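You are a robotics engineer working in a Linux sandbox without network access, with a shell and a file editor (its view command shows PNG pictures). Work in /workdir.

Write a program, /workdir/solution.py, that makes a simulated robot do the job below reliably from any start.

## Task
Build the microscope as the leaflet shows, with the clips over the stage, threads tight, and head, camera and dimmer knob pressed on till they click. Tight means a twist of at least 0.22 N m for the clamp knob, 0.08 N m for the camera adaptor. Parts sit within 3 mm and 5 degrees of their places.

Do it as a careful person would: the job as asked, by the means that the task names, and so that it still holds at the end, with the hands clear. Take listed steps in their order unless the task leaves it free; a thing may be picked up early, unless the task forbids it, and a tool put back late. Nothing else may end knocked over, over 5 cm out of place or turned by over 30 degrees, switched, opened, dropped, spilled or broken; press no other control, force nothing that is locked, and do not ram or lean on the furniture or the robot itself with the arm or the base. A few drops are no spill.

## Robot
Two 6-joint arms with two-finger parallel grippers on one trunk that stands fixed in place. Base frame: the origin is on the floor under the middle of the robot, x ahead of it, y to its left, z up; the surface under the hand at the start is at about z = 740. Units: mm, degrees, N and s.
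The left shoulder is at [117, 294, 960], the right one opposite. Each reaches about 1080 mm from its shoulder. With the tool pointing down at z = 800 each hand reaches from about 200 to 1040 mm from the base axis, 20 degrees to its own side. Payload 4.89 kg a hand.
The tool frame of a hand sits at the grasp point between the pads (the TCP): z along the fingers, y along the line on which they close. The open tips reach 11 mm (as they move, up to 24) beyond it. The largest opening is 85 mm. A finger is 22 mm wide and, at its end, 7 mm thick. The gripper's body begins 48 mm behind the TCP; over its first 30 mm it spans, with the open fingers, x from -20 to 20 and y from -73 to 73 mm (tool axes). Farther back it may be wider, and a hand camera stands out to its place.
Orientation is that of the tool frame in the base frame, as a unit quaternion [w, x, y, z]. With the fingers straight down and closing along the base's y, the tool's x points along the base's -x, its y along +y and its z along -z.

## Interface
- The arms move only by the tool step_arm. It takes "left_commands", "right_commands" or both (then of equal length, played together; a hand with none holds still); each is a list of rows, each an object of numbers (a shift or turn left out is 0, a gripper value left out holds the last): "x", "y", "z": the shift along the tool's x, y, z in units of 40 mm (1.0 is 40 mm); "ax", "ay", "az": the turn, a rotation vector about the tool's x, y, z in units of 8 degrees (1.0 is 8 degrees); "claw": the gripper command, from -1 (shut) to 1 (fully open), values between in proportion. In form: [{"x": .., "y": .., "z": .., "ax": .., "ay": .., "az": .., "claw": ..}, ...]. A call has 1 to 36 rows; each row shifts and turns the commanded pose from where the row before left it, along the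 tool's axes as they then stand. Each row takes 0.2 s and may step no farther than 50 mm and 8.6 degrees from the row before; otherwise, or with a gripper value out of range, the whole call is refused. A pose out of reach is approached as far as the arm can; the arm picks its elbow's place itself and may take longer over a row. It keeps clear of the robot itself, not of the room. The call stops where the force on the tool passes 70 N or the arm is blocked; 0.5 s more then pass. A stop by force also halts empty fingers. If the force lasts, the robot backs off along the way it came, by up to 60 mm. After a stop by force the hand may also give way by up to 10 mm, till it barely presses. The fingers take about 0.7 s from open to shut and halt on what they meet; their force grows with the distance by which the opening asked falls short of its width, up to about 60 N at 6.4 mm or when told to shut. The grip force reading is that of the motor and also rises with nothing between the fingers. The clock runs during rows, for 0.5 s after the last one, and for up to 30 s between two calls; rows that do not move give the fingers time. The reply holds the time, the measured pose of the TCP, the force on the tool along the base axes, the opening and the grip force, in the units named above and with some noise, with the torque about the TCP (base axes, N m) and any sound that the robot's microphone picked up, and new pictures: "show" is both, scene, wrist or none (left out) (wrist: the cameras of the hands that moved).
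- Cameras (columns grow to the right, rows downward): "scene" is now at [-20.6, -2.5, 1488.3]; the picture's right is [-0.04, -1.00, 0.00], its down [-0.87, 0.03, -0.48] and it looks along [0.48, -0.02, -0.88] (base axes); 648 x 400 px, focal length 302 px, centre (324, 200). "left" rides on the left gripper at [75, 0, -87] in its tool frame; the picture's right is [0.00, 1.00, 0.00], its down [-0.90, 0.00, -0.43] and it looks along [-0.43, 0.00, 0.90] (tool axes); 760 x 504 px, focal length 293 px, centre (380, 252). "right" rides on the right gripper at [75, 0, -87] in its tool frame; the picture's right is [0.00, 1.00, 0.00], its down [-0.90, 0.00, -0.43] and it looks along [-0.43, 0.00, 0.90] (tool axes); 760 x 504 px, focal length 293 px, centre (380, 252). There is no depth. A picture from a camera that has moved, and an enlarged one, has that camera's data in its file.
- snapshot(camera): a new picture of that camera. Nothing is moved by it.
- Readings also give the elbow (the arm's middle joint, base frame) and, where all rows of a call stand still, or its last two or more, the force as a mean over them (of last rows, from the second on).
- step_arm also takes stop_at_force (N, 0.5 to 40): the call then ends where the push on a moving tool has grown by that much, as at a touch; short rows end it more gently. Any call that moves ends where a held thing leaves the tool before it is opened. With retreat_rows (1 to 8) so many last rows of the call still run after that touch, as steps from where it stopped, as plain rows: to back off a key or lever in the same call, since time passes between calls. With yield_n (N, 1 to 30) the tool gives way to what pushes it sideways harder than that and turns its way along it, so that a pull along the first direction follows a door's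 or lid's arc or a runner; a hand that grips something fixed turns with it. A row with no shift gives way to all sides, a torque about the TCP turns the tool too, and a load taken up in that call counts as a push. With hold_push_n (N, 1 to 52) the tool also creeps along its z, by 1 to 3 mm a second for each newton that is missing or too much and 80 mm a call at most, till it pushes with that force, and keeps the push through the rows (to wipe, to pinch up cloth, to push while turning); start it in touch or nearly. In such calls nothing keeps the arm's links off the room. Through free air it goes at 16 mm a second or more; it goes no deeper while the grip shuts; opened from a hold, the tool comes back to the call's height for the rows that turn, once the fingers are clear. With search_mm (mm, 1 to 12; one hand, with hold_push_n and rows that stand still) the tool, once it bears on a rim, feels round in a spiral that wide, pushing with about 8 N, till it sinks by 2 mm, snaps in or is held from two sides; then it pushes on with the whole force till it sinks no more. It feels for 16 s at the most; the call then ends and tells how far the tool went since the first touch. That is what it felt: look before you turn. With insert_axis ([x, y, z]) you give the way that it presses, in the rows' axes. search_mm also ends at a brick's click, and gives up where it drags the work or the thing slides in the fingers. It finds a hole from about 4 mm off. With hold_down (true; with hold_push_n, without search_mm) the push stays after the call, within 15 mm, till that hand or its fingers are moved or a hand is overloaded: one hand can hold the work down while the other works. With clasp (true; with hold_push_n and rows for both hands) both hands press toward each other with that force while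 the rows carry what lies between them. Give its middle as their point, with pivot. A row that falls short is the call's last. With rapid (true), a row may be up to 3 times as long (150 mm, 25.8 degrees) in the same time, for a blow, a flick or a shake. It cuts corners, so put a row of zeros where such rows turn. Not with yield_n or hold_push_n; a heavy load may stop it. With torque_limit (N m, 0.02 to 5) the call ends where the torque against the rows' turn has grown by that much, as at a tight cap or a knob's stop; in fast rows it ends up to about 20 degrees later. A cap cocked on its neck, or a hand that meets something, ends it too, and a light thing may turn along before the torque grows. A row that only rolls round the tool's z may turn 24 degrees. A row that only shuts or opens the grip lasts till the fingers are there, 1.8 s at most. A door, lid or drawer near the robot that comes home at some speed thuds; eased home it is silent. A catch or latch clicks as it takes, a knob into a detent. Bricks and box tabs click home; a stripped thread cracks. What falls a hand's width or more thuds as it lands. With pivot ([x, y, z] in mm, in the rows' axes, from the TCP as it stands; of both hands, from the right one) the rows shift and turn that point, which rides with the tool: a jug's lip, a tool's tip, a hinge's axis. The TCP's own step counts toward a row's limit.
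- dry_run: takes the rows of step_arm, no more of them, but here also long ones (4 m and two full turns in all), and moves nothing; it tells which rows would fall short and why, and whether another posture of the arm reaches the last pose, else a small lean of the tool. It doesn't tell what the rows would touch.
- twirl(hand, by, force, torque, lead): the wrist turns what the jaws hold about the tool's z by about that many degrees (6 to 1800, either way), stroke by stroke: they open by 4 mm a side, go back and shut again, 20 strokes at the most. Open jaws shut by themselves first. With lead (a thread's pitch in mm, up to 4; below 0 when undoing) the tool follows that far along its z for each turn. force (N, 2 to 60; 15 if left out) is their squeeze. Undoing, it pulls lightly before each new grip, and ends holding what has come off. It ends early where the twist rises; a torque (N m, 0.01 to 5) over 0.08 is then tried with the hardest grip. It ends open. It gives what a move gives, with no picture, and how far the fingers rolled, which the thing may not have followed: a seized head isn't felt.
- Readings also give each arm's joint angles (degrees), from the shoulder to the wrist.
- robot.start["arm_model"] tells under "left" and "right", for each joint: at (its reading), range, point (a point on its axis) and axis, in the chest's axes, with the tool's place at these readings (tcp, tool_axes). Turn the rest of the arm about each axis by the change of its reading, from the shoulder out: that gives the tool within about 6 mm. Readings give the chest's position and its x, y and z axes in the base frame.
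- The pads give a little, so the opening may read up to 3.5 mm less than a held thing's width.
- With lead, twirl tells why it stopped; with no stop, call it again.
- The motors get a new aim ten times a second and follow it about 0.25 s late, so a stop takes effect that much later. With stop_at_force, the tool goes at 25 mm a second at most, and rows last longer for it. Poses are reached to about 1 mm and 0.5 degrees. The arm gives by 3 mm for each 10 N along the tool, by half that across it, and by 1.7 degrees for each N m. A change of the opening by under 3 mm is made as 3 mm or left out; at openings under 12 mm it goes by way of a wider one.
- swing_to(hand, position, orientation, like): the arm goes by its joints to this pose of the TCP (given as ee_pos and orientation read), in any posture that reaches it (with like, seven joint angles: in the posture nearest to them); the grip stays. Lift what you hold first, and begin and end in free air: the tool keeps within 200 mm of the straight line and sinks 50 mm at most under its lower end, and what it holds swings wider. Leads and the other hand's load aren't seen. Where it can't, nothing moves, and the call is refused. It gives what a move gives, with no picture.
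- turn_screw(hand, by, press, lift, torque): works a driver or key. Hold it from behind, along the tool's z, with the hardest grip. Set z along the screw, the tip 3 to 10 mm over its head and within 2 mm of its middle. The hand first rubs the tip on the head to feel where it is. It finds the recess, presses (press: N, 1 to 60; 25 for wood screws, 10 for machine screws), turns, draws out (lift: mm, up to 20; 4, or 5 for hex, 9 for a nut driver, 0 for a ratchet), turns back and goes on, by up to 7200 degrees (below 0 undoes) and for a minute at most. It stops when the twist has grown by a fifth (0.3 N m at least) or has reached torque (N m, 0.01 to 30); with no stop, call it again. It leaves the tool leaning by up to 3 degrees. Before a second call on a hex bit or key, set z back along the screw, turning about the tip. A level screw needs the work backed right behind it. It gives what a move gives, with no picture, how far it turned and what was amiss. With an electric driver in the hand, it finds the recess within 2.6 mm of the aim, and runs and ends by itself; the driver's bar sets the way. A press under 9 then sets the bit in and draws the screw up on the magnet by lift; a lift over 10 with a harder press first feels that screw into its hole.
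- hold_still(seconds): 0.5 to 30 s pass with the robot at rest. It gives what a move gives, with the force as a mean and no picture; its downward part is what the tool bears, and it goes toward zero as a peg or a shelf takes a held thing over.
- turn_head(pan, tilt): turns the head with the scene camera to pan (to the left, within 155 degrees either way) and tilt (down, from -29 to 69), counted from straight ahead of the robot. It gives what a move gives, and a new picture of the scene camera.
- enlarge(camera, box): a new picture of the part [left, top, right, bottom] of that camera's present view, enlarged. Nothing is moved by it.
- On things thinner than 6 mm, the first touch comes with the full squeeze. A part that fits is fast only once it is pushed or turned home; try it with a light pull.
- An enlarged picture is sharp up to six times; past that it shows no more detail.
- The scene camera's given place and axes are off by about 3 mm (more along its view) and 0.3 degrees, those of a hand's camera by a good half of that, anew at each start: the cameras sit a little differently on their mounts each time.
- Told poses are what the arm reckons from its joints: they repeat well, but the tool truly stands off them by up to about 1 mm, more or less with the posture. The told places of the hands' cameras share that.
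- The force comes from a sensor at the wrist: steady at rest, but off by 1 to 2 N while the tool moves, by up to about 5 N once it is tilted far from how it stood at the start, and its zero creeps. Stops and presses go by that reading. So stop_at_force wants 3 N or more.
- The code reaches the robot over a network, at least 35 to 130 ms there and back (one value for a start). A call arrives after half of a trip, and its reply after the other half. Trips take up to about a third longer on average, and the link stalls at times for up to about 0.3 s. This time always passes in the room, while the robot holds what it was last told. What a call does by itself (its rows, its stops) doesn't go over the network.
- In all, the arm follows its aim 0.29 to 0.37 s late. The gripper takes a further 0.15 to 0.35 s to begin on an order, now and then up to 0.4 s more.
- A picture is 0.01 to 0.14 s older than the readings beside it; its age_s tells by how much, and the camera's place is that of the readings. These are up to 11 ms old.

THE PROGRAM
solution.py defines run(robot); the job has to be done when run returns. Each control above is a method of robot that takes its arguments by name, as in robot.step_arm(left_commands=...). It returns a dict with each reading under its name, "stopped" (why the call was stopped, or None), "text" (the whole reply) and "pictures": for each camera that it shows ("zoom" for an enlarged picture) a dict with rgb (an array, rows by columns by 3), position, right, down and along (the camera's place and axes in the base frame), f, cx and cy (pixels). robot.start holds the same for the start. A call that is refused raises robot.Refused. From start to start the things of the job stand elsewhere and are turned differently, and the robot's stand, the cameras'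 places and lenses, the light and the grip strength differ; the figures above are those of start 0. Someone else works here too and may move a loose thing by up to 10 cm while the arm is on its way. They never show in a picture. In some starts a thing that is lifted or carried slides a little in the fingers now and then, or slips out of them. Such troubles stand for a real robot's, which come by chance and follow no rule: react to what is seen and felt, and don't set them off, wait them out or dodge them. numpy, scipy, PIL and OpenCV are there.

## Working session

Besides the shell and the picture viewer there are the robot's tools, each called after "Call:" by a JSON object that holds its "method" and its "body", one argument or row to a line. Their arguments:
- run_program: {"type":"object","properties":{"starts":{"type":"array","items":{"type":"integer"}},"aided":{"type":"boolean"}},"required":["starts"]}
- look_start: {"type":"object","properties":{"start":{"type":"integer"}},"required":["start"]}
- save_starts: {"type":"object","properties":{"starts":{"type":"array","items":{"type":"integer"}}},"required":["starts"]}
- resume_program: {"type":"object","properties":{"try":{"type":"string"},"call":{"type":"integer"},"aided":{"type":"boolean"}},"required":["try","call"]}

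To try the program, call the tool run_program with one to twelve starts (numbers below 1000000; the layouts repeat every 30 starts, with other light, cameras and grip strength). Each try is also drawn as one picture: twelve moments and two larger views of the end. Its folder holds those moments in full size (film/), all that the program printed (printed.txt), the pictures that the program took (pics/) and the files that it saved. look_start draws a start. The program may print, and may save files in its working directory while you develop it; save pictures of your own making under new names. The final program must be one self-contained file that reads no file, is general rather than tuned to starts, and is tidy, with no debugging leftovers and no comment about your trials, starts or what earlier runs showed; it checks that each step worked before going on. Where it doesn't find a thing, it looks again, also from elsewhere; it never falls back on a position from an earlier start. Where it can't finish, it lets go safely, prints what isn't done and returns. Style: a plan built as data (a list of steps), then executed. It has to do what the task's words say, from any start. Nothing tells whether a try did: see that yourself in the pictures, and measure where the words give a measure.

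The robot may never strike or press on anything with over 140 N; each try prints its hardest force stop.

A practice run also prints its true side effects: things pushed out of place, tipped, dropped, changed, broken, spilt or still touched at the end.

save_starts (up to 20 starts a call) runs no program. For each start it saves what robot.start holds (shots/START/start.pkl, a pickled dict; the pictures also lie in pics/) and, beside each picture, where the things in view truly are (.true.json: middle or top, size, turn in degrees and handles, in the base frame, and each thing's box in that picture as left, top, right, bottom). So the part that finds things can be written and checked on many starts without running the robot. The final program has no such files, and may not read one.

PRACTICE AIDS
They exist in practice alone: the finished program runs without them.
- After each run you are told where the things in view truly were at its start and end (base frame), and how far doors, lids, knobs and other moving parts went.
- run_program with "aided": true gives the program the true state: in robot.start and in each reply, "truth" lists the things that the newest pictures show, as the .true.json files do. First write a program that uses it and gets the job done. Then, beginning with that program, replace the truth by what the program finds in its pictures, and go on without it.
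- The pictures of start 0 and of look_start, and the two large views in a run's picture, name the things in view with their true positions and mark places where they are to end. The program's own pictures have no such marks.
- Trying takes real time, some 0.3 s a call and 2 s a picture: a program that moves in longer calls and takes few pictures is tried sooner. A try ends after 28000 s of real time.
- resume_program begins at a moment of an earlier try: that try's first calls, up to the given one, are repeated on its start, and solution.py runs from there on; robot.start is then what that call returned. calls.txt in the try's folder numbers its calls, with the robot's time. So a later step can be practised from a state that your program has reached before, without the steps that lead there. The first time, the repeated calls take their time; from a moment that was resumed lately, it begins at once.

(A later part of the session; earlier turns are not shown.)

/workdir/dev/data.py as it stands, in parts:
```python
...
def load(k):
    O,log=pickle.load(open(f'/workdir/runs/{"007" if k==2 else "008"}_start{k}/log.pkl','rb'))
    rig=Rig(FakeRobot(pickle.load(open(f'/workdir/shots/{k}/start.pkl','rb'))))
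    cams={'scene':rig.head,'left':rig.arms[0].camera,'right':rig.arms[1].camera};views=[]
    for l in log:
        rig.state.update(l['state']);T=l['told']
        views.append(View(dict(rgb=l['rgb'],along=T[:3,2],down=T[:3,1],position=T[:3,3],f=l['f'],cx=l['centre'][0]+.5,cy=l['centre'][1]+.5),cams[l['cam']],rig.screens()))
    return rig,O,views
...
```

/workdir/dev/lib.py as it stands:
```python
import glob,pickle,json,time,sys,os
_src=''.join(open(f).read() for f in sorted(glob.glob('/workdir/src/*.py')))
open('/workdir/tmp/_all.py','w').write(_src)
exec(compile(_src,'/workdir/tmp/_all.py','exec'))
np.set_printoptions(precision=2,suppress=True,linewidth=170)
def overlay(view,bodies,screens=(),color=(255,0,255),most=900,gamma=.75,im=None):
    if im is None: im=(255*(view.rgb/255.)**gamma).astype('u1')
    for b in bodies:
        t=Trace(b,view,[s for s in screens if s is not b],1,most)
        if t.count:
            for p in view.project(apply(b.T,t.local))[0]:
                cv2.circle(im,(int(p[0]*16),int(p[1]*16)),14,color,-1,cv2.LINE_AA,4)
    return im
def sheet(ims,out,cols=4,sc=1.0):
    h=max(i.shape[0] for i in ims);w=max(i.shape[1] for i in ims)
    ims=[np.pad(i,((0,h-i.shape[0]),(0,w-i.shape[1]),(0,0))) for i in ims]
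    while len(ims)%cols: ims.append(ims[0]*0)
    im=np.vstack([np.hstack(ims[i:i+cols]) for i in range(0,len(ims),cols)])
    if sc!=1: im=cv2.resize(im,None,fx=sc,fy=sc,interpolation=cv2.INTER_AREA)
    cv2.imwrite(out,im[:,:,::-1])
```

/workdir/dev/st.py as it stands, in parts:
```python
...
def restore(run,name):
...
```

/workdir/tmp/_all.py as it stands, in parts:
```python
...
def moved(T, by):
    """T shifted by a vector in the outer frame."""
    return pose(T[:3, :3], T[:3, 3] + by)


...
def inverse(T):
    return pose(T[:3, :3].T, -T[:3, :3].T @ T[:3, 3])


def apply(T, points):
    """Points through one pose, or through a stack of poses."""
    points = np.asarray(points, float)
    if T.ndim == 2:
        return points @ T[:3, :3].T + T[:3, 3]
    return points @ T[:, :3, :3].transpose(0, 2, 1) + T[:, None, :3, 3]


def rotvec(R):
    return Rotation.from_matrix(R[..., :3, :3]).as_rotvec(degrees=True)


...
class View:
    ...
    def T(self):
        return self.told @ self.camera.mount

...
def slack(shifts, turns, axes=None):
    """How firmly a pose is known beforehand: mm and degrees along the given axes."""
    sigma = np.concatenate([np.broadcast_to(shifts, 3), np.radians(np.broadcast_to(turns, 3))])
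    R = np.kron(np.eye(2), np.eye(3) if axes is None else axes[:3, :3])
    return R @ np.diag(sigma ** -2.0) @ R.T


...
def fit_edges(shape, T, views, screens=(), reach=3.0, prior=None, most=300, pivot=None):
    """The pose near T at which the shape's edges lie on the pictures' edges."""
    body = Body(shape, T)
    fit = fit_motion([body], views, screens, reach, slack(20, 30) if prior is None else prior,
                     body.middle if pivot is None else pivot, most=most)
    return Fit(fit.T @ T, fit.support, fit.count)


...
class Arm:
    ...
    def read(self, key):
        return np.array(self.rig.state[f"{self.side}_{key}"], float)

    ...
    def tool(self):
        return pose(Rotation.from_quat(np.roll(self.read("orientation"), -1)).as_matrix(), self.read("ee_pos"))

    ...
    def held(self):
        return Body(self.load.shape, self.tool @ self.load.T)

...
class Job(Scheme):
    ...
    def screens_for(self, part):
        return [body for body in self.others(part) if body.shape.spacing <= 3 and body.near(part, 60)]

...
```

```bash
cd /workdir && python - <<'E'
import cv2,glob
fs=sorted(glob.glob('runs/013_start0/film/*'));print(fs[:20])
E
sed -n 1,200p src/f_find.py
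```

```text
['runs/013_start0/film/00_0s.png', 'runs/013_start0/film/01_38s.png', 'runs/013_start0/film/02_84s.png', 'runs/013_start0/film/03_156s.png', 'runs/013_start0/film/04_261s.png', 'runs/013_start0/film/05_372s.png', 'runs/013_start0/film/06_588s.png', 'runs/013_start0/film/07_812s.png', 'runs/013_start0/film/08_1074s.png', 'runs/013_start0/film/09_1256s.png', 'runs/013_start0/film/10_1612s.png', 'runs/013_start0/film/11_1826s.png']


# ---------------------------------------------------------------------------
# Finding things: guessed poses are scored against colours and edges in many pictures
# ---------------------------------------------------------------------------

# The looks of the materials beside the mat's: material, share, then the mean and the spread of
# log brightness, log red / green, log blue / green and log roughness.
LOOKS = np.array([
    (BLACK, 0.19, -1.16, 0.13, -0.07, 1.31, 0.29, 0.05, 0.04, 0.55),
    (BLACK, 0.12, -0.79, 0.08, -0.03, 2.42, 0.32, 0.06, 0.05, 0.38),
    (BLACK, 0.64, -0.75, 0.24, -0.16, 1.35, 0.29, 0.03, 0.03, 0.72),
    (BLACK, 0.05, -0.49, 0.30, -0.46, 2.81, 0.39, 0.04, 0.14, 0.29),
    (GREY, 0.13, -0.89, 0.13, -0.07, 1.90, 0.40, 0.05, 0.04, 0.58),
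    (GREY, 0.50, -0.47, 0.23, -0.15, 0.49, 0.15, 0.02, 0.02, 0.26),
    (GREY, 0.37, -0.55, 0.22, -0.14, 1.79, 0.30, 0.03, 0.03, 0.60),
    (GLASS, 0.33, -1.11, 0.21, -0.11, 1.77, 0.50, 0.05, 0.07, 0.70),
    (GLASS, 0.67, -0.83, 0.14, -0.00, 0.74, 0.13, 0.06, 0.05, 0.39),
    (WHITE, 0.41, 0.16, 0.25, -0.22, 1.53, 0.33, 0.03, 0.03, 0.70),
    (WHITE, 0.07, -0.19, 0.19, -0.14, 1.77, 0.28, 0.04, 0.04, 0.77),
    (WHITE, 0.52, 0.44, 0.26, -0.22, 0.30, 0.11, 0.02, 0.02, 0.22),
    (STEEL, 0.11, -0.41, 0.01, -0.00, 1.33, 0.18, 0.03, 0.03, 0.47),
    (STEEL, 0.27, -0.05, 0.26, -0.20, 1.17, 0.14, 0.03, 0.03, 0.56),
    (STEEL, 0.07, -0.47, 0.06, -0.03, 2.20, 0.23, 0.04, 0.03, 0.45),
    (STEEL, 0.10, -0.20, 0.14, -0.09, 1.92, 0.16, 0.04, 0.03, 0.52),
    (STEEL, 0.10, -0.35, 0.20, -0.13, 2.05, 0.45, 0.03, 0.03, 0.61),
    (STEEL, 0.34, 0.18, 0.25, -0.18, 2.12, 0.35, 0.03, 0.03, 0.54),
    (RED, 0.58, -0.34, 1.19, -0.22, 0.42, 0.16, 0.14, 0.03, 0.22),
    (RED, 0.42, -0.60, 1.08, -0.19, 1.67, 0.32, 0.24, 0.08, 0.51),
    (BLUE, 0.16, -0.57, -0.12, 0.23, 2.01, 0.27, 0.08, 0.08, 0.41),
    (BLUE, 0.58, -0.53, -0.30, 0.34, 1.68, 0.29, 0.06, 0.06, 0.57),
    (BLUE, 0.27, -0.97, -0.48, 0.49, 1.47, 0.18, 0.09, 0.06, 0.59),
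    (BRASS, 0.56, -0.44, 0.51, -1.13, 0.80, 0.26, 0.03, 0.05, 0.54),
    (BRASS, 0.44, -0.50, 0.39, -0.79, 2.37, 0.40, 0.11, 0.25, 0.37),
    (YELLOW, 1.00, -0.02, 0.44, -1.14, 1.28, 0.14, 0.03, 0.19, 0.95),
    (ORANGE, 1.00, -0.22, 0.80, -0.82, 1.63, 0.17, 0.06, 0.17, 0.57),
    (MAT, 0.19, -0.17, 0.01, -0.01, 0.71, 0.15, 0.02, 0.02, 0.30),
    (MAT, 0.73, 0.04, -0.01, -0.00, 0.30, 0.11, 0.02, 0.02, 0.17),
    (MAT, 0.02, -0.48, 0.06, -0.04, 1.95, 0.45, 0.04, 0.03, 0.41),
    (MAT, 0.05, -0.42, 0.03, -0.02, 1.37, 0.27, 0.03, 0.03, 0.50),
    (MAT, 0.01, -0.04, 0.24, -0.21, 1.80, 0.27, 0.06, 0.07, 0.46),
    (TABLE, 0.83, 0.39, 0.28, -0.27, 0.20, 0.14, 0.02, 0.02, 0.15),
    (TABLE, 0.09, 0.12, 0.29, -0.27, 0.84, 0.20, 0.02, 0.02, 0.42),
    (TABLE, 0.04, -0.86, 0.27, -0.18, 0.57, 0.28, 0.03, 0.03, 0.29),
    (TABLE, 0.04, -0.37, 0.28, -0.25, 2.15, 0.48, 0.04, 0.04, 0.71),
])

FAR = 1 << 24
EDGE_BINS = 8


def edge_bins(right, down):
    return np.round(np.arctan2(down, right) * (EDGE_BINS / math.pi)).astype(np.int32) % EDGE_BINS


def mat_coloured(tones):
    r, g, b = np.moveaxis(tones, -1, 0)
    return (b - r > 0.25) & (b - r < 0.9) & (g - r > 0.1) & (b - g < 0.4) & (b > 4)


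class Evidence:
    """One view, at about a pixel a millimetre: what each pixel may be, and what is known to be there."""

    def __init__(self, view, level):
        self.view = view
        ray = view.T[:3, :3] @ unit([*(view.size / 2 - view.centre), view.f])
        depth = (view.eye[2] - level) / max(-ray[2], 0.3)
        self.zoom = float(np.clip(1.2 * depth / view.f, 0.2, 1.0))
        rgb = cv2.resize(view.rgb, None, fx=self.zoom, fy=self.zoom, interpolation=cv2.INTER_AREA)
        self.height, self.width = rgb.shape[:2]
        self.covers = {}
        self.assume([])
        self.screened = self.known < FAR
        self.tones = cv2.GaussianBlur(np.log(rgb.astype(np.float32) + 12), (0, 0), 0.6)
        self._read_edges()
        self._read_colours()

    def _read_edges(self):
        dx, dy = (cv2.Sobel(self.tones, cv2.CV_32F, *order, scale=1 / 8) for order in ((1, 0), (0, 1)))
        xx, xy, yy = (cv2.GaussianBlur((a * b).mean(2), (0, 0), 0.6) for a, b in ((dx, dx), (dx, dy), (dy, dy)))
        self.slope = np.sqrt(xx + yy)
        self.grain = 0.012 + 1.5 * float(np.percentile(self.slope, 30))
        ridge = np.clip(5 * self.slope / (cv2.dilate(self.slope, np.ones((3, 3))) + 1e-6) - 3.2, 0, 1)
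        self.edges = np.zeros((self.height, self.width, EDGE_BINS), np.int8)
        for k in range(EDGE_BINS):
            twice = 2 * math.pi * k / EDGE_BINS
            across = np.maximum((yy - xx) * math.cos(twice) - 2 * xy * math.sin(twice) - 0.65 * (xx + yy), 0)
            strength = cv2.GaussianBlur(ridge * across / (across + 0.5 * self.grain ** 2), (0, 0), 1.1)
            self.edges[..., k] = 20 * (np.minimum(2.2 * strength, 1.3) - 0.35 - cv2.blur(strength, (15, 15)))

    def features(self):
        mat = mat_coloured(self.tones) & ~self.screened
        camera = self.view.camera
        if mat.mean() > 0.1 or camera.tint is None:
            camera.tint = np.median(self.tones[mat if mat.any() else ~mat], axis=0)
        r, g, b = np.moveaxis(self.tones - camera.tint, -1, 0)
        return np.stack([(r + g + b) / 3, r - g, b - g, np.log(1 + self.slope / self.grain)], -1)

    def _read_colours(self):
        features = np.ascontiguousarray(np.moveaxis(self.features(), -1, 0))
        likelihood = np.full((OTHER + 1, self.height, self.width), 0.004, np.float32)
        for material, share, *look in LOOKS:
            mean, width = np.array(look, np.float32).reshape(2, 4)
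            near = 1 / (1 + sum(((f - m) / w) ** 2 for f, m, w in zip(features, mean, width)) / 8)
            likelihood[int(material)] += float(share / (30 * width.prod())) * (near * near * near) ** 2
        likelihood[STEEL] += 0.02 + 0.1 * likelihood[[BLACK, GREY]].sum(0)      # it mirrors what is round it
        self.colours = (10 * np.log(likelihood)).astype(np.int8).reshape(OTHER + 1, -1)
        self.clutter = self.colours.max(0) - 30

    def pixels(self, points):
        pixels, depth = self.view.project(points)
        return (pixels + 0.5) * self.zoom, depth

    def cells(self, pixels):
        """Flat indices of pixels, and which lie in the picture."""
        u, v = pixels[..., 0], pixels[..., 1]
        inside = (u >= 0) & (u < self.width) & (v >= 0) & (v < self.height)
        return np.where(inside, v.astype(np.int32) * self.width + u.astype(np.int32), 0), inside

    def _silhouette(self, body):
        covered = np.zeros((self.height, self.width), np.uint8)
        for _, hull in body.shape.hulls:
            corners = apply(inverse(self.view.T) @ body.T, hull)
            ahead, behind = corners[corners[:, 2] >= 5], corners[corners[:, 2] < 5]
            if len(ahead):
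                cuts = ahead[:, None] + (behind - ahead[:, None]) * (
                    (5 - ahead[:, None, 2:]) / (behind[:, 2:] - ahead[:, None, 2:]))
                pixels = self.pixels(apply(self.view.T, np.concatenate([ahead, cuts.reshape(-1, 3)])))[0]
                cv2.fillConvexPoly(covered, cv2.convexHull(pixels.clip(-3e4, 3e4).astype(np.int32)), 1)
        return covered

    def _cover(self, body):
        """The cells that a thing covers, its depth and material there, and the cells on its edges."""
        shape, material = body.shape, int(body.shape.materials[0])
        none = np.zeros(0, np.int32)
        if material == OTHER:
            return np.flatnonzero(cv2.dilate(self._silhouette(body), np.ones((7, 7)))).astype(np.int32), OTHER, none, 0
        if shape.spacing > 3:
            cells, values = np.flatnonzero(self._silhouette(body)), FAR + material
        else:
            pixels, depth = self.pixels(apply(body.T, shape.points))
            cells, inside = self.cells(pixels)
            if not inside.any():
                return none, 0, none, 0
            layer = np.full(self.height * self.width, FAR, np.float32)
            np.minimum.at(layer, cells[inside], (16 * depth.round() + shape.materials)[inside])
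            width = int(1.2 * shape.spacing * self.zoom * self.view.f / depth.mean()) // 2 * 2 + 3
            layer = cv2.erode(layer.reshape(self.height, -1), np.ones((width, width))).ravel()
            cells = np.flatnonzero(layer < FAR)
            values = layer[cells].astype(np.int32)
        chosen = shape.outline(apply(inverse(body.T), self.view.eye), int(10 * shape.radius), RNG)
        ends = [self.pixels(apply(body.T, shape.edges[chosen] + side * shape.ways[chosen]))[0] for side in (-0.7, 0.7)]
        lines, bins = np.stack(ends, 1).clip(-3e4, 3e4).astype(np.int32), edge_bins(*(ends[1] - ends[0]).T)
        used = np.zeros(self.height * self.width, np.uint8)
        for k in set(bins):
            alike = sum(1 << (int(k) + more) % EDGE_BINS for more in (-1, 0, 1))
            used |= cv2.polylines(np.zeros((self.height, self.width), np.uint8), lines[bins == k], False, alike,
                                  4 if shape.spacing < 3 else 6).ravel()
        return cells.astype(np.int32), values, np.flatnonzero(used).astype(np.int32), used[used > 0]

    def assume(self, bodies):
        """Take these things as known: they account for the colours and edges where they are."""
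        self.known = np.full(self.height * self.width, FAR + OTHER, np.int32).reshape(self.height, -1)
        self.used = np.zeros(self.known.size, np.uint8)
        known = self.known.ravel()
        for body in [*self.view.screens, *bodies]:
            key = (body.shape, body.T.tobytes())
            if key not in self.covers:
                self.covers[key] = self._cover(body)
            cells, values, edges, directions = self.covers[key]
            known[cells] = np.minimum(known[cells], values)
            self.used[edges] |= directions

    def odds(self, cells, materials):
        """How much better the materials suit these pixels than what is known to be there."""
        behind = self.known.ravel()[cells] & 15
        rival = np.maximum(self.colours[behind, cells], self.clutter[cells]).astype(np.int16)
        odds = self.colours[materials, cells] - rival
        return np.maximum(odds, -30) * np.where(behind == OTHER, np.float32(0), np.float32(0.1))

    def rays(self, cells):
        pixels = np.column_stack([cells % self.width, cells // self.width]) / self.zoom
        return np.column_stack([(pixels - self.view.centre) / self.view.f, np.ones(len(cells))]) @ self.view.T[:3, :3].T

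    def oddness(self, points):
        """How little the pixels at these points look like what is known there, and which are in sight."""
        pixels, depth = self.pixels(points)
        cells, shown = self.cells(pixels)
        shown &= (self.known.ravel()[cells] >> 4) > depth - 6
        odds = np.max([self.odds(cells, material) for material in range(MAT)], 0)
        return np.maximum(odds, 0) * shown, shown

    def judge(self, aspects, poses, samples):
        """For each pose: how much of the shape shows, and how well its colours and its edges agree."""
        view, marks = self.view, np.zeros((len(poses), 3), np.float32)
        middles = poses[:, :3, :3] @ aspects.shape.middle + poses[:, :3, 3]
        pixels, depth = view.project(middles)
        near = np.flatnonzero(view.inside(pixels, -0.5 * aspects.shape.radius * view.f / depth[:, None]) & (depth > 20))
        if not len(near):
            return marks
```

```bash
cd /workdir && sed -n 200,475p src/f_find.py
```

```text
            return marks
        toward = unit(view.eye - middles[near])
        index = aspects.nearest((toward[:, None] @ poses[near, :3, :3])[:, 0])
        lens = np.array([[view.f, 0, view.centre[0] + 0.5], [0, view.f, view.centre[1] + 0.5], [0, 0, 1 / self.zoom]])
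        P = (self.zoom * lens @ inverse(view.T)[:3] @ poses[near]).astype(np.float32)
        seen = P[:, :, :3] @ aspects.points[index, :, :, :samples].reshape(len(near), 3, -1) + P[:, :, 3:]
        u, v, depth = seen.reshape(len(near), 3, 3, samples).transpose(1, 2, 0, 3)
        depth = np.maximum(depth, 1)
        u, v = u / depth, v / depth
        cells, shown = self.cells(np.stack([u[:2], v[:2]], -1))
        shown &= (self.known.ravel()[cells] >> 4) > depth[:2] - 6
        bins = edge_bins(u[2] - u[1], v[2] - v[1])
        edges = self.edges.reshape(-1, EDGE_BINS)[cells[1], bins]
        edges = np.where((self.used[cells[1]] >> bins) & 1, np.minimum(edges, 0), edges)
        marks[near, 0] = shown[0].mean(1)
        marks[near, 1] = (self.odds(cells[0], aspects.materials[index, :samples]) * shown[0]).mean(1) * aspects.area[index]
        marks[near, 2] = (edges * shown[1]).mean(1) / 20 * aspects.length[index]
        return marks


class Aspects:
    """Samples of the surface and the edges of a shape that show from each of many directions."""
    COUNT, SAMPLES = 160, 80
    _heights = np.linspace(-1, 1, COUNT)
    DIRECTIONS = np.column_stack([np.sqrt(1 - _heights ** 2) * np.cos(2.39996 * np.arange(COUNT)),
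                                  np.sqrt(1 - _heights ** 2) * np.sin(2.39996 * np.arange(COUNT)), _heights])

    def __init__(self, shape):
        self.shape = shape
        self.points = np.zeros((self.COUNT, 3, 3, self.SAMPLES), np.float32)    # xyz of surface, edge, a step along it
        self.materials = np.zeros((self.COUNT, self.SAMPLES), np.int8)
        self.area, self.length = np.zeros((2, self.COUNT))

    def nearest(self, directions):
        index = np.argmax(directions @ self.DIRECTIONS.T, axis=1)
        for k in np.unique(index[self.area[index] == 0]):
            self._sample(k)
        return index

    def _sample(self, k):
        shape, toward = self.shape, self.DIRECTIONS[k]
        eye = shape.middle + (300 + 2 * shape.radius) * toward
        areas = shape.areas * np.maximum(shape.normals @ toward, 0)
        chosen = spread(areas, 2 * self.SAMPLES, RNG)
        seen = ~shape.hides(shape.points[chosen] + 0.3 * shape.normals[chosen], eye)
        faces = RNG.permutation(chosen[seen][spread(np.ones(seen.sum()), self.SAMPLES, RNG)])
        edges = RNG.permutation(np.resize(shape.outline(eye, self.SAMPLES, RNG), self.SAMPLES))
        self.points[k] = np.stack([shape.points[faces], shape.edges[edges],
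                                   shape.edges[edges] + unit(shape.ways[edges])]).transpose(2, 0, 1)
        self.materials[k] = shape.materials[faces]
        self.area[k] = areas.sum() * seen.mean()
        self.length[k] = 2 * shape.radius + 4 * math.sqrt(self.area[k])


aspects_of = cache(Aspects)


def without(items, others):
    items = list(items)
    for other in others:
        items.remove(other)
    return items


class Ground:
    """The heights of the tops that things can lie on."""
    CELLS, CELL = 900, 2.0

    def __init__(self, bodies):
        tops = [body for body in bodies if body.shape.materials[0] != OTHER]
        self.level = min(body.bounds[1][2] for body in tops)
        self.heights = np.full((self.CELLS, self.CELLS), self.level, np.float32)
        for body in tops:
            for _, hull in body.shape.hulls:
                corners = apply(body.T, hull)
                if corners[:, 2].max() < self.level + 40:
                    covered = cv2.fillConvexPoly(np.zeros(self.heights.shape, np.uint8),
                                                 cv2.convexHull(np.stack(self._cells(corners)[::-1], 1)), 1)
                    covered = cv2.erode(covered, np.ones((3, 3))) > 0
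                    self.heights[covered] = np.maximum(self.heights[covered], corners[:, 2].max())

    def _cells(self, points):
        return tuple((points[..., k] / self.CELL + self.CELLS / 2).astype(np.int32).clip(0, self.CELLS - 1)
                     for k in (0, 1))

    def under(self, points):
        return self.heights[self._cells(points)]

    def float_of(self, shape, poses):
        """How high above the ground the shape is at each pose."""
        points = apply(poses.astype(np.float32), shape.feet)
        return (points[..., 2] - self.under(points)).min(1)


@dataclass(eq=False)
class Guess:
    body: Body
    score: float
    merit: float        # the score for each view that shows it, against what a clear one gives
    views: float


class Search:
    """Looks for shapes in a set of views."""
    EDGE_WORTH = 22.0       # square millimetres of colour that a millimetre of edge is worth
    POOR, FAIR, SURE = 0.05, 0.2, 0.5      # merits

    def __init__(self, views, furniture):
        self.ground = Ground(furniture)
        self.evidence = [Evidence(view, self.ground.level) for view in views]
        self.assume(furniture)

    def assume(self, bodies):
        for evidence in self.evidence:
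            evidence.assume(bodies)

    def marks(self, shape, poses, samples=Aspects.SAMPLES):
        shown, colour, edges = sum(evidence.judge(aspects_of(shape), poses, samples) for evidence in self.evidence).T
        return colour + self.EDGE_WORTH * edges, shown

    def rate(self, body, ceiling=math.inf):
        score, shown = (float(v[0]) for v in self.marks(body.shape, body.T[None]))
        score = min(score, ceiling)
        aspects = aspects_of(body.shape)
        index = aspects.nearest(body.T[2:3, :3])[0]
        clear = 3 * aspects.area[index] + 0.8 * self.EDGE_WORTH * aspects.length[index]
        return Guess(body, score, float(score / (clear * max(shown, 0.5))), shown)

    def spots(self, middle, within, count):
        """Places near the ground where something lies that isn't accounted for, the plainest first."""
        steps = np.arange(-within, within, 3.0)
        points = np.stack([*np.meshgrid(middle[0] + steps, middle[1] + steps), np.zeros((len(steps),) * 2)], -1)
        points[..., 2] = self.ground.under(points) + 6
        odd, shown = sum(np.array(evidence.oddness(points), np.float32) for evidence in self.evidence)
        odd = ndimage.gaussian_filter(np.maximum(odd / (shown + 0.7) - 0.6, 0), 2.5)
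        peaks = (odd == ndimage.maximum_filter(odd, 9)) & (odd > 0.05)
        return points[peaks][np.argsort(-odd[peaks])[:count]]

    def _seeds(self, materials, near, within):
        """For each material, an eye and a ray through a pixel that has its looks and isn't accounted for."""
        points = near + RNG.uniform(-within, within, (int(np.clip(10 * within ** 2, 0, 30000)), 3)) * (1, 1, 0)
        points[:, 2] = self.ground.under(points) + RNG.uniform(0, 30, len(points))
        sights = [evidence.cells(evidence.pixels(points)[0]) for evidence in self.evidence]
        eyes, rays = np.zeros((2, len(materials), 3))
        for material in set(materials):
            weights = [np.maximum(evidence.odds(cells, material) - 0.5, 0) ** 2 * inside + 1e-6 * inside + 1e-12
                       for evidence, (cells, inside) in zip(self.evidence, sights)]
            these = RNG.permutation(np.flatnonzero(materials == material))
            views, picks = np.divmod(spread(np.concatenate(weights), len(these), RNG), len(points))
            for k in set(views):
                eyes[these[views == k]] = self.evidence[k].view.eye
                rays[these[views == k]] = self.evidence[k].rays(sights[k][0][picks[views == k]])
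        return eyes, rays

    def _proposals(self, shape, count, near, within):
        """Poses at rest that put a piece of the shape on a pixel of that piece's colour."""
        poses = RNG.choice(shape.rests, count)
        poses[RNG.random(count) < (0.4 if shape.tips else 1)] = np.eye(4)
        spins = Rotation.from_rotvec(RNG.uniform(0, 2 * math.pi, (count, 1)) * Z)
        tilts = Rotation.from_rotvec(RNG.normal(0, 0.4, (count, 3)) * (RNG.random((count, 1)) < 0.4 * shape.tips))
        poses[:, :3, :3] = (tilts * spins).as_matrix() @ poses[:, :3, :3]
        aspects = aspects_of(shape)
        index, sample = aspects.nearest(poses[:, 2, :3]), RNG.integers(aspects.SAMPLES, size=count)
        offsets = (poses[:, :3, :3] @ aspects.points[index, :, 0, sample, None])[..., 0]
        eyes, rays = self._seeds(aspects.materials[index, sample], near, within)
        poses[:, 2, 3] = self.ground.level + 8 - (poses[:, 2, :3] @ shape.feet.T).min(1)
        for _ in range(2):
            along = (poses[:, 2, 3] + offsets[:, 2] - eyes[:, 2]) / np.minimum(rays[:, 2], -0.05)
            poses[:, :3, 3] = eyes + rays * along[:, None] - offsets
            poses[:, 2, 3] -= self.ground.float_of(shape, poses)
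        return poses

    def _vary(self, shape, poses, reach):
        """Poses near these: shifted, spun, rolled or tipped, and again about on the ground."""
        count = len(poses)
        size = reach * RNG.choice([0.3, 0.6, 1.2], (count, 1))
        tip, spin, roll, settle = (RNG.random((count, 4)) < (0.3 * shape.tips, 0.6, 0.2, 0.6)).T
        turns = RNG.normal(size=(count, 3)) * np.column_stack([tip, tip, spin])
        turns += RNG.normal(size=(count, 1)) * poses[:, :3, 2] * roll[:, None]
        R = Rotation.from_rotvec(1.5 * turns * size / shape.radius).as_matrix()
        middles = poses[:, :3, :3] @ shape.middle + poses[:, :3, 3]
        varied = poses.copy()
        varied[:, :3, :3] = R @ poses[:, :3, :3]
        varied[:, :3, 3] = middles + 0.7 * size * RNG.normal(size=(count, 3)) - varied[:, :3, :3] @ shape.middle
        afloat = self.ground.float_of(shape, varied)
        varied[:, 2, 3] -= np.where(settle, afloat, np.minimum(afloat + 6, 0))
        return varied

    def _distinct(self, shape, poses, scores, count):
        """The best poses, few at any one place."""
        middles = poses[:, :3, :3] @ shape.middle + poses[:, :3, 3]
        scores, chosen = scores.astype(float), []
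        for _ in range(count):
            best = int(np.argmax(scores))
            chosen.append(best)
            near = np.linalg.norm(middles - middles[best], axis=1) < 0.6 * shape.radius
            alike = near & (poses[:, :3, 2] @ poses[best, :3, 2] > 0.8) & (
                (shape.symmetry != 360) | (poses[:, :3, 0] @ poses[best, :3, 0] > 0.7))
            scores[near] -= 0.12 * np.abs(scores[near])
            scores[alike] = -1e12
        return poses[chosen]

    def climb(self, shape, poses, reaches, brood, samples=Aspects.SAMPLES):
        """Improve each pose by small chance steps; poses that float or stand on their heads count less."""
        for reach in reaches:
            broods = self._vary(shape, np.repeat(poses, brood, 0), reach).reshape(len(poses), brood, 4, 4)
            broods[:, 0] = poses
            flat = broods.reshape(-1, 4, 4)
            scores = self.marks(shape, flat, samples)[0]
            doubt = 0.015 * np.maximum(self.ground.float_of(shape, flat) - 1, 0) + 0.04 * (1 - flat[:, 2, 2]) ** 2
            scores = (scores - doubt * np.abs(scores)).reshape(len(poses), brood)
            poses = broods[np.arange(len(poses)), scores.argmax(1)]
        return poses, scores.max(1)

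    def guesses(self, shape, near, within):
        """Where the shape may be, the likeliest first."""
        wide = within > 60
        poses = self._proposals(shape, 3000 if wide else 2000, near, within)
        scores = self.marks(shape, poses, 16)[0]
        stride = 0.2 * shape.radius + 2
        for count, reaches, brood, samples in ((48 if wide else 30, np.geomspace(stride, 0.5 * stride, 4), 12, 24),
                                               (14 if wide else 10, np.geomspace(0.7 * stride, 2, 6), 16, 48),
                                               (5 if wide else 4, np.geomspace(3, 0.8, 8), 20, 80)):
            poses, scores = self.climb(shape, self._distinct(shape, poses, scores, count), reaches, brood, samples)
        return [self.rate(Body(shape, poses[k]), scores[k]) for k in np.argsort(-scores)]

    def polish(self, body):
        """The best pose near the body's own, its quarter turns and its nearest level rest."""
        shape = body.shape
        rests = np.concatenate([np.eye(4)[None], shape.rests])
        rest = rests[np.argmax(rests[:, 2, :3] @ body.T[2, :3])]
        starts = [body.T, turned(body.T, align(body.T[:3, :3] @ rest[2, :3], Z), body.middle)]
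        if shape.symmetry == 360:
            starts += [body.T @ turn(Z, spin) for spin in (90, 180, 270)]
        poses, scores = self.climb(shape, np.array(starts * 2), np.geomspace(5, 2, 5), 16, 48)
        poses, scores = self.climb(shape, poses[np.argsort(-scores)[:3]], np.geomspace(3, 0.7, 9), 24)
        guess = self.rate(Body(shape, poses[scores.argmax()]), scores.max())
        if guess.merit < self.SURE:
            fit = fit_edges(shape, guess.body.T, [evidence.view for evidence in self.evidence], reach=3.5, most=80)
            guess = max(guess, self.rate(Body(shape, fit.T)), key=lambda guess: guess.score)
        return guess

    def _settle(self, pool, wanted, known):
        """Take guesses from the pool, best first, each against what the earlier ones leave."""
        taken, wanted = [], list(wanted)
        while True:
            pool = [guess for guess in pool if guess.body.shape in wanted and guess.merit > self.POOR
                    and guess.views > 0.25 * min(len(self.evidence), 5)]
            if not pool:
                return taken
            best = max(pool, key=lambda guess: guess.score * min(guess.merit, 0.9))
            taken.append(self.polish(best.body))
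            wanted.remove(best.body.shape)
            self.assume(known + [guess.body for guess in taken])
            pool = [guess if not guess.body.near(best.body, 30) else self.rate(guess.body, guess.score)
                    for guess in pool if guess is not best and not guess.body.overlaps(best.body)]

    def find(self, shapes, known, middle, within):
        """Guesses for as many of the shapes as show among the known things."""
        sure, doubtful = [], []
        for attempt in range(6):
            wanted = without(shapes, [guess.body.shape for guess in sure])
            bodies = known + [guess.body for guess in sure]
            self.assume(bodies)
            places = [(middle, within)] if attempt in (0, 3) or len(wanted) > 6 and attempt < 3 else [
                (spot, 25) for spot in self.spots(middle, within, len(wanted) + attempt)]
            pool = [self.rate(guess.body, guess.score) for guess in doubtful] + [
                guess for shape in dict.fromkeys(wanted) for place in places for guess in self.guesses(shape, *place)]
            taken = self._settle([guess for guess in pool if not any(map(guess.body.overlaps, bodies))], wanted, bodies)
            missing = without(wanted, [guess.body.shape for guess in taken if guess.merit > self.SURE])
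            largest = max([shape.areas.sum() for shape in missing], default=0)
            firm = [guess for guess in taken if guess.merit > self.SURE and 2.2 * guess.body.shape.areas.sum() > largest]
            sure, doubtful = sure + firm, without(taken, firm)
            if len(taken) == len(wanted) and (not doubtful or attempt >= 1 and len(wanted) <= 6 and min(g.merit for g in taken) > self.FAIR):
                break
        return sure + doubtful
```

```bash
cd /workdir && cat > dev/t.py <<'E'
exec(open('/workdir/dev/st.py').read())
import time
job=restore('013_start3','n051');P=pickle.load(open('runs/013_start3/n051.pkl','rb'))
arm=[a for a in job.arms if a.load][0];held=arm.held;tool=arm.tool;screens=job.screens_for(held)
for sunk in range(0,19,2):
    t=time.time();f=fit_edges(held.shape,moved(held.T,-sunk*Z),job.views,screens,3.0,slack((2.0,1.0,2.0),(0.7,3.0,.7),tool))
    print(sunk,round(f.support,2),(apply(f.T,held.shape.middle)-held.middle).round(1),(tool[:3,:3].T@rotvec(f.T@inverse(held.T))).round(1),round(time.time()-t,2))
E
OMP_NUM_THREADS=1 python dev/t.py; grep -h ' load ' runs/013_start*/log.txt | sed -E 's/.*load \[([0-9.]+),.*/\1/' | sort | uniq -c | tr '\n' ' '; echo; grep -h ' hover ' runs/013_start*/log.txt | awk '{print $3}' | sort | uniq -c | tr '\n' ' '
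```

```text
0 0.18 [ 0.7  2.5 -0.9] [ 0.5  1.9 -0. ] 0.13
2 0.18 [ 0.7  2.4 -1.1] [ 0.4  2.  -0.2] 0.11
4 0.18 [ 0.7  2.4 -1.1] [ 0.4  1.9 -0.1] 0.11
6 0.13 [ 0.3  1.6 -3.6] [0.2 2.8 0.1] 0.12
8 0.37 [  0.8   2.7 -11.6] [ 0.4 -0.3  0.6] 0.11
10 0.36 [  0.7   2.7 -11.6] [ 0.4 -0.2  0.5] 0.12
12 0.37 [  0.8   2.8 -11.6] [ 0.4 -0.2  0.5] 0.13
14 0.36 [  0.8   2.8 -11.6] [ 0.4 -0.2  0.5] 0.13
16 0.37 [  0.8   2.7 -11.6] [ 0.5 -0.3  0.7] 0.12
18 0.36 [  0.8   2.7 -11.6] [ 0.4 -0.2  0.6] 0.12
      1 0.18       1 0.25       1 0.26       3 0.27       1 0.28       2 0.29       1 0.3       1 0.32       2 0.34       1 0.35       2 0.36       3 0.37       2 0.38       3 0.39       1 0.4       3 0.41       3 0.42       4 0.43       2 0.44       1 0.45       2 0.46       1 0.47       2 0.48       1 0.49       3 0.5       2 0.51       2 0.52       1 0.53       3 0.54       8 0.55       5 0.56       1 0.57       2 0.58       3 0.59       4 0.6       1 0.61       1 0.63       1 0.65 
      2 0.12       1 0.22       1 0.24       4 0.26       3 0.27       1 0.28       1 0.30       1 0.31       1 0.33       1 0.34       1 0.35       3 0.36       1 0.37       1 0.38       2 0.39       3 0.40       2 0.41       5 0.42       3 0.43       3 0.44       2 0.45       2 0.46       1 0.47       1 0.48       3 0.49       3 0.50       3 0.51       4 0.52       3 0.53       2 0.54       3 0.55       7 0.56       6 0.57       2 0.58       6 0.59       2 0.60       3 0.61       3 0.62       2 0.64       3 0.65       1 0.68       1 0.70       1 0.71 
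```

```bash
cd /workdir && cp -r src tmp/src_013 && cat dev/ed.py dev/build.py && sed -n 1,58p src/e_view.py && sed -n 1,30p src/a_geo.py
```

```text
def sub(f,a,b):
    f='/workdir/'+f;s=open(f).read();assert s.count(a)==1,(f,a,s.count(a));open(f,'w').write(s.replace(a,b))
def cut(f,a,z,b):
    """replace from the start of a up to the start of z"""
    f='/workdir/'+f;s=open(f).read();assert s.count(a)==1,(f,a,s.count(a));i=s.index(a);k=s.index(z,i+1) if z else len(s);open(f,'w').write(s[:i]+b+s[k:])
import glob,sys
s=''.join(open(f).read() for f in sorted(glob.glob('/workdir/src/*.py')))
for f in sys.argv[1:]: s+='\n\n'+open(f).read()
open('/workdir/solution.py','w').write(s);compile(s,'solution.py','exec');print(s.count('\n'),'lines')

# ---------------------------------------------------------------------------
# Pictures, and fitting a shape's edges to them
# ---------------------------------------------------------------------------

RNG = np.random.default_rng(0)


def camera_pose(picture):
    return frame(picture["along"], picture["down"], picture["position"])


class Camera:
    """A camera's told seat on what carries it, and how it is found to sit off that (mount)."""

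    def __init__(self, name, picture, to_carrier):
        self.name, self.f = name, picture["f"]
        self.size = np.array(picture["rgb"].shape[1::-1])
        self.seat = to_carrier @ camera_pose(picture)
        self.mount = np.eye(4)
        self.tint = None        # the mat's colour as this camera shows it


class View:
    """One picture, with the things that were in front of it (the robot's own hand)."""

    def __init__(self, picture, camera, screens=()):
        self.rgb = np.ascontiguousarray(picture["rgb"][..., :3])
        self.camera, self.screens = camera, list(screens)
        self.told = camera_pose(picture)
        self.f = picture["f"]
        self.centre = np.array([picture["cx"], picture["cy"]]) - 0.5
        self.size = np.array(self.rgb.shape[1::-1])

    @property
    def T(self):
        return self.told @ self.camera.mount

    @property
    def eye(self):
        return self.T[:3, 3]

    def project(self, points):
        """Pixels and depths of points."""
        c = apply(inverse(self.T), points)
        depth = np.maximum(c[..., 2], 1.0)
        return c[..., :2] * (self.f / depth[..., None]) + self.centre, depth

    def inside(self, pixels, margin=0.0):
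        return ((pixels >= margin) & (pixels <= self.size - 1 - margin)).all(-1)

    @cached_property
    def tones(self):
        """The picture with its dark tones stretched, so that their edges count too."""
        curve = np.log(np.arange(256, dtype=np.float32) + 25)
        return cv2.GaussianBlur(curve[self.rgb], (0, 0), 0.8)


import itertools
import math
from dataclasses import dataclass, field
from functools import cache, cached_property

import cv2
import numpy as np
from scipy import ndimage
from scipy.spatial import ConvexHull, cKDTree
from scipy.spatial.transform import Rotation

# ---------------------------------------------------------------------------
# Geometry: poses are 4 x 4 matrices, lengths mm, angles degrees
# ---------------------------------------------------------------------------

X, Y, Z = np.eye(3)


def unit(v):
    v = np.asarray(v, float)
    return v / np.maximum(np.linalg.norm(v, axis=-1, keepdims=True), 1e-12)


def pose(rotation=None, position=(0, 0, 0)):
    T = np.eye(4)
    if rotation is not None:
        T[:3, :3] = rotation
    T[:3, 3] = position
    return T
```

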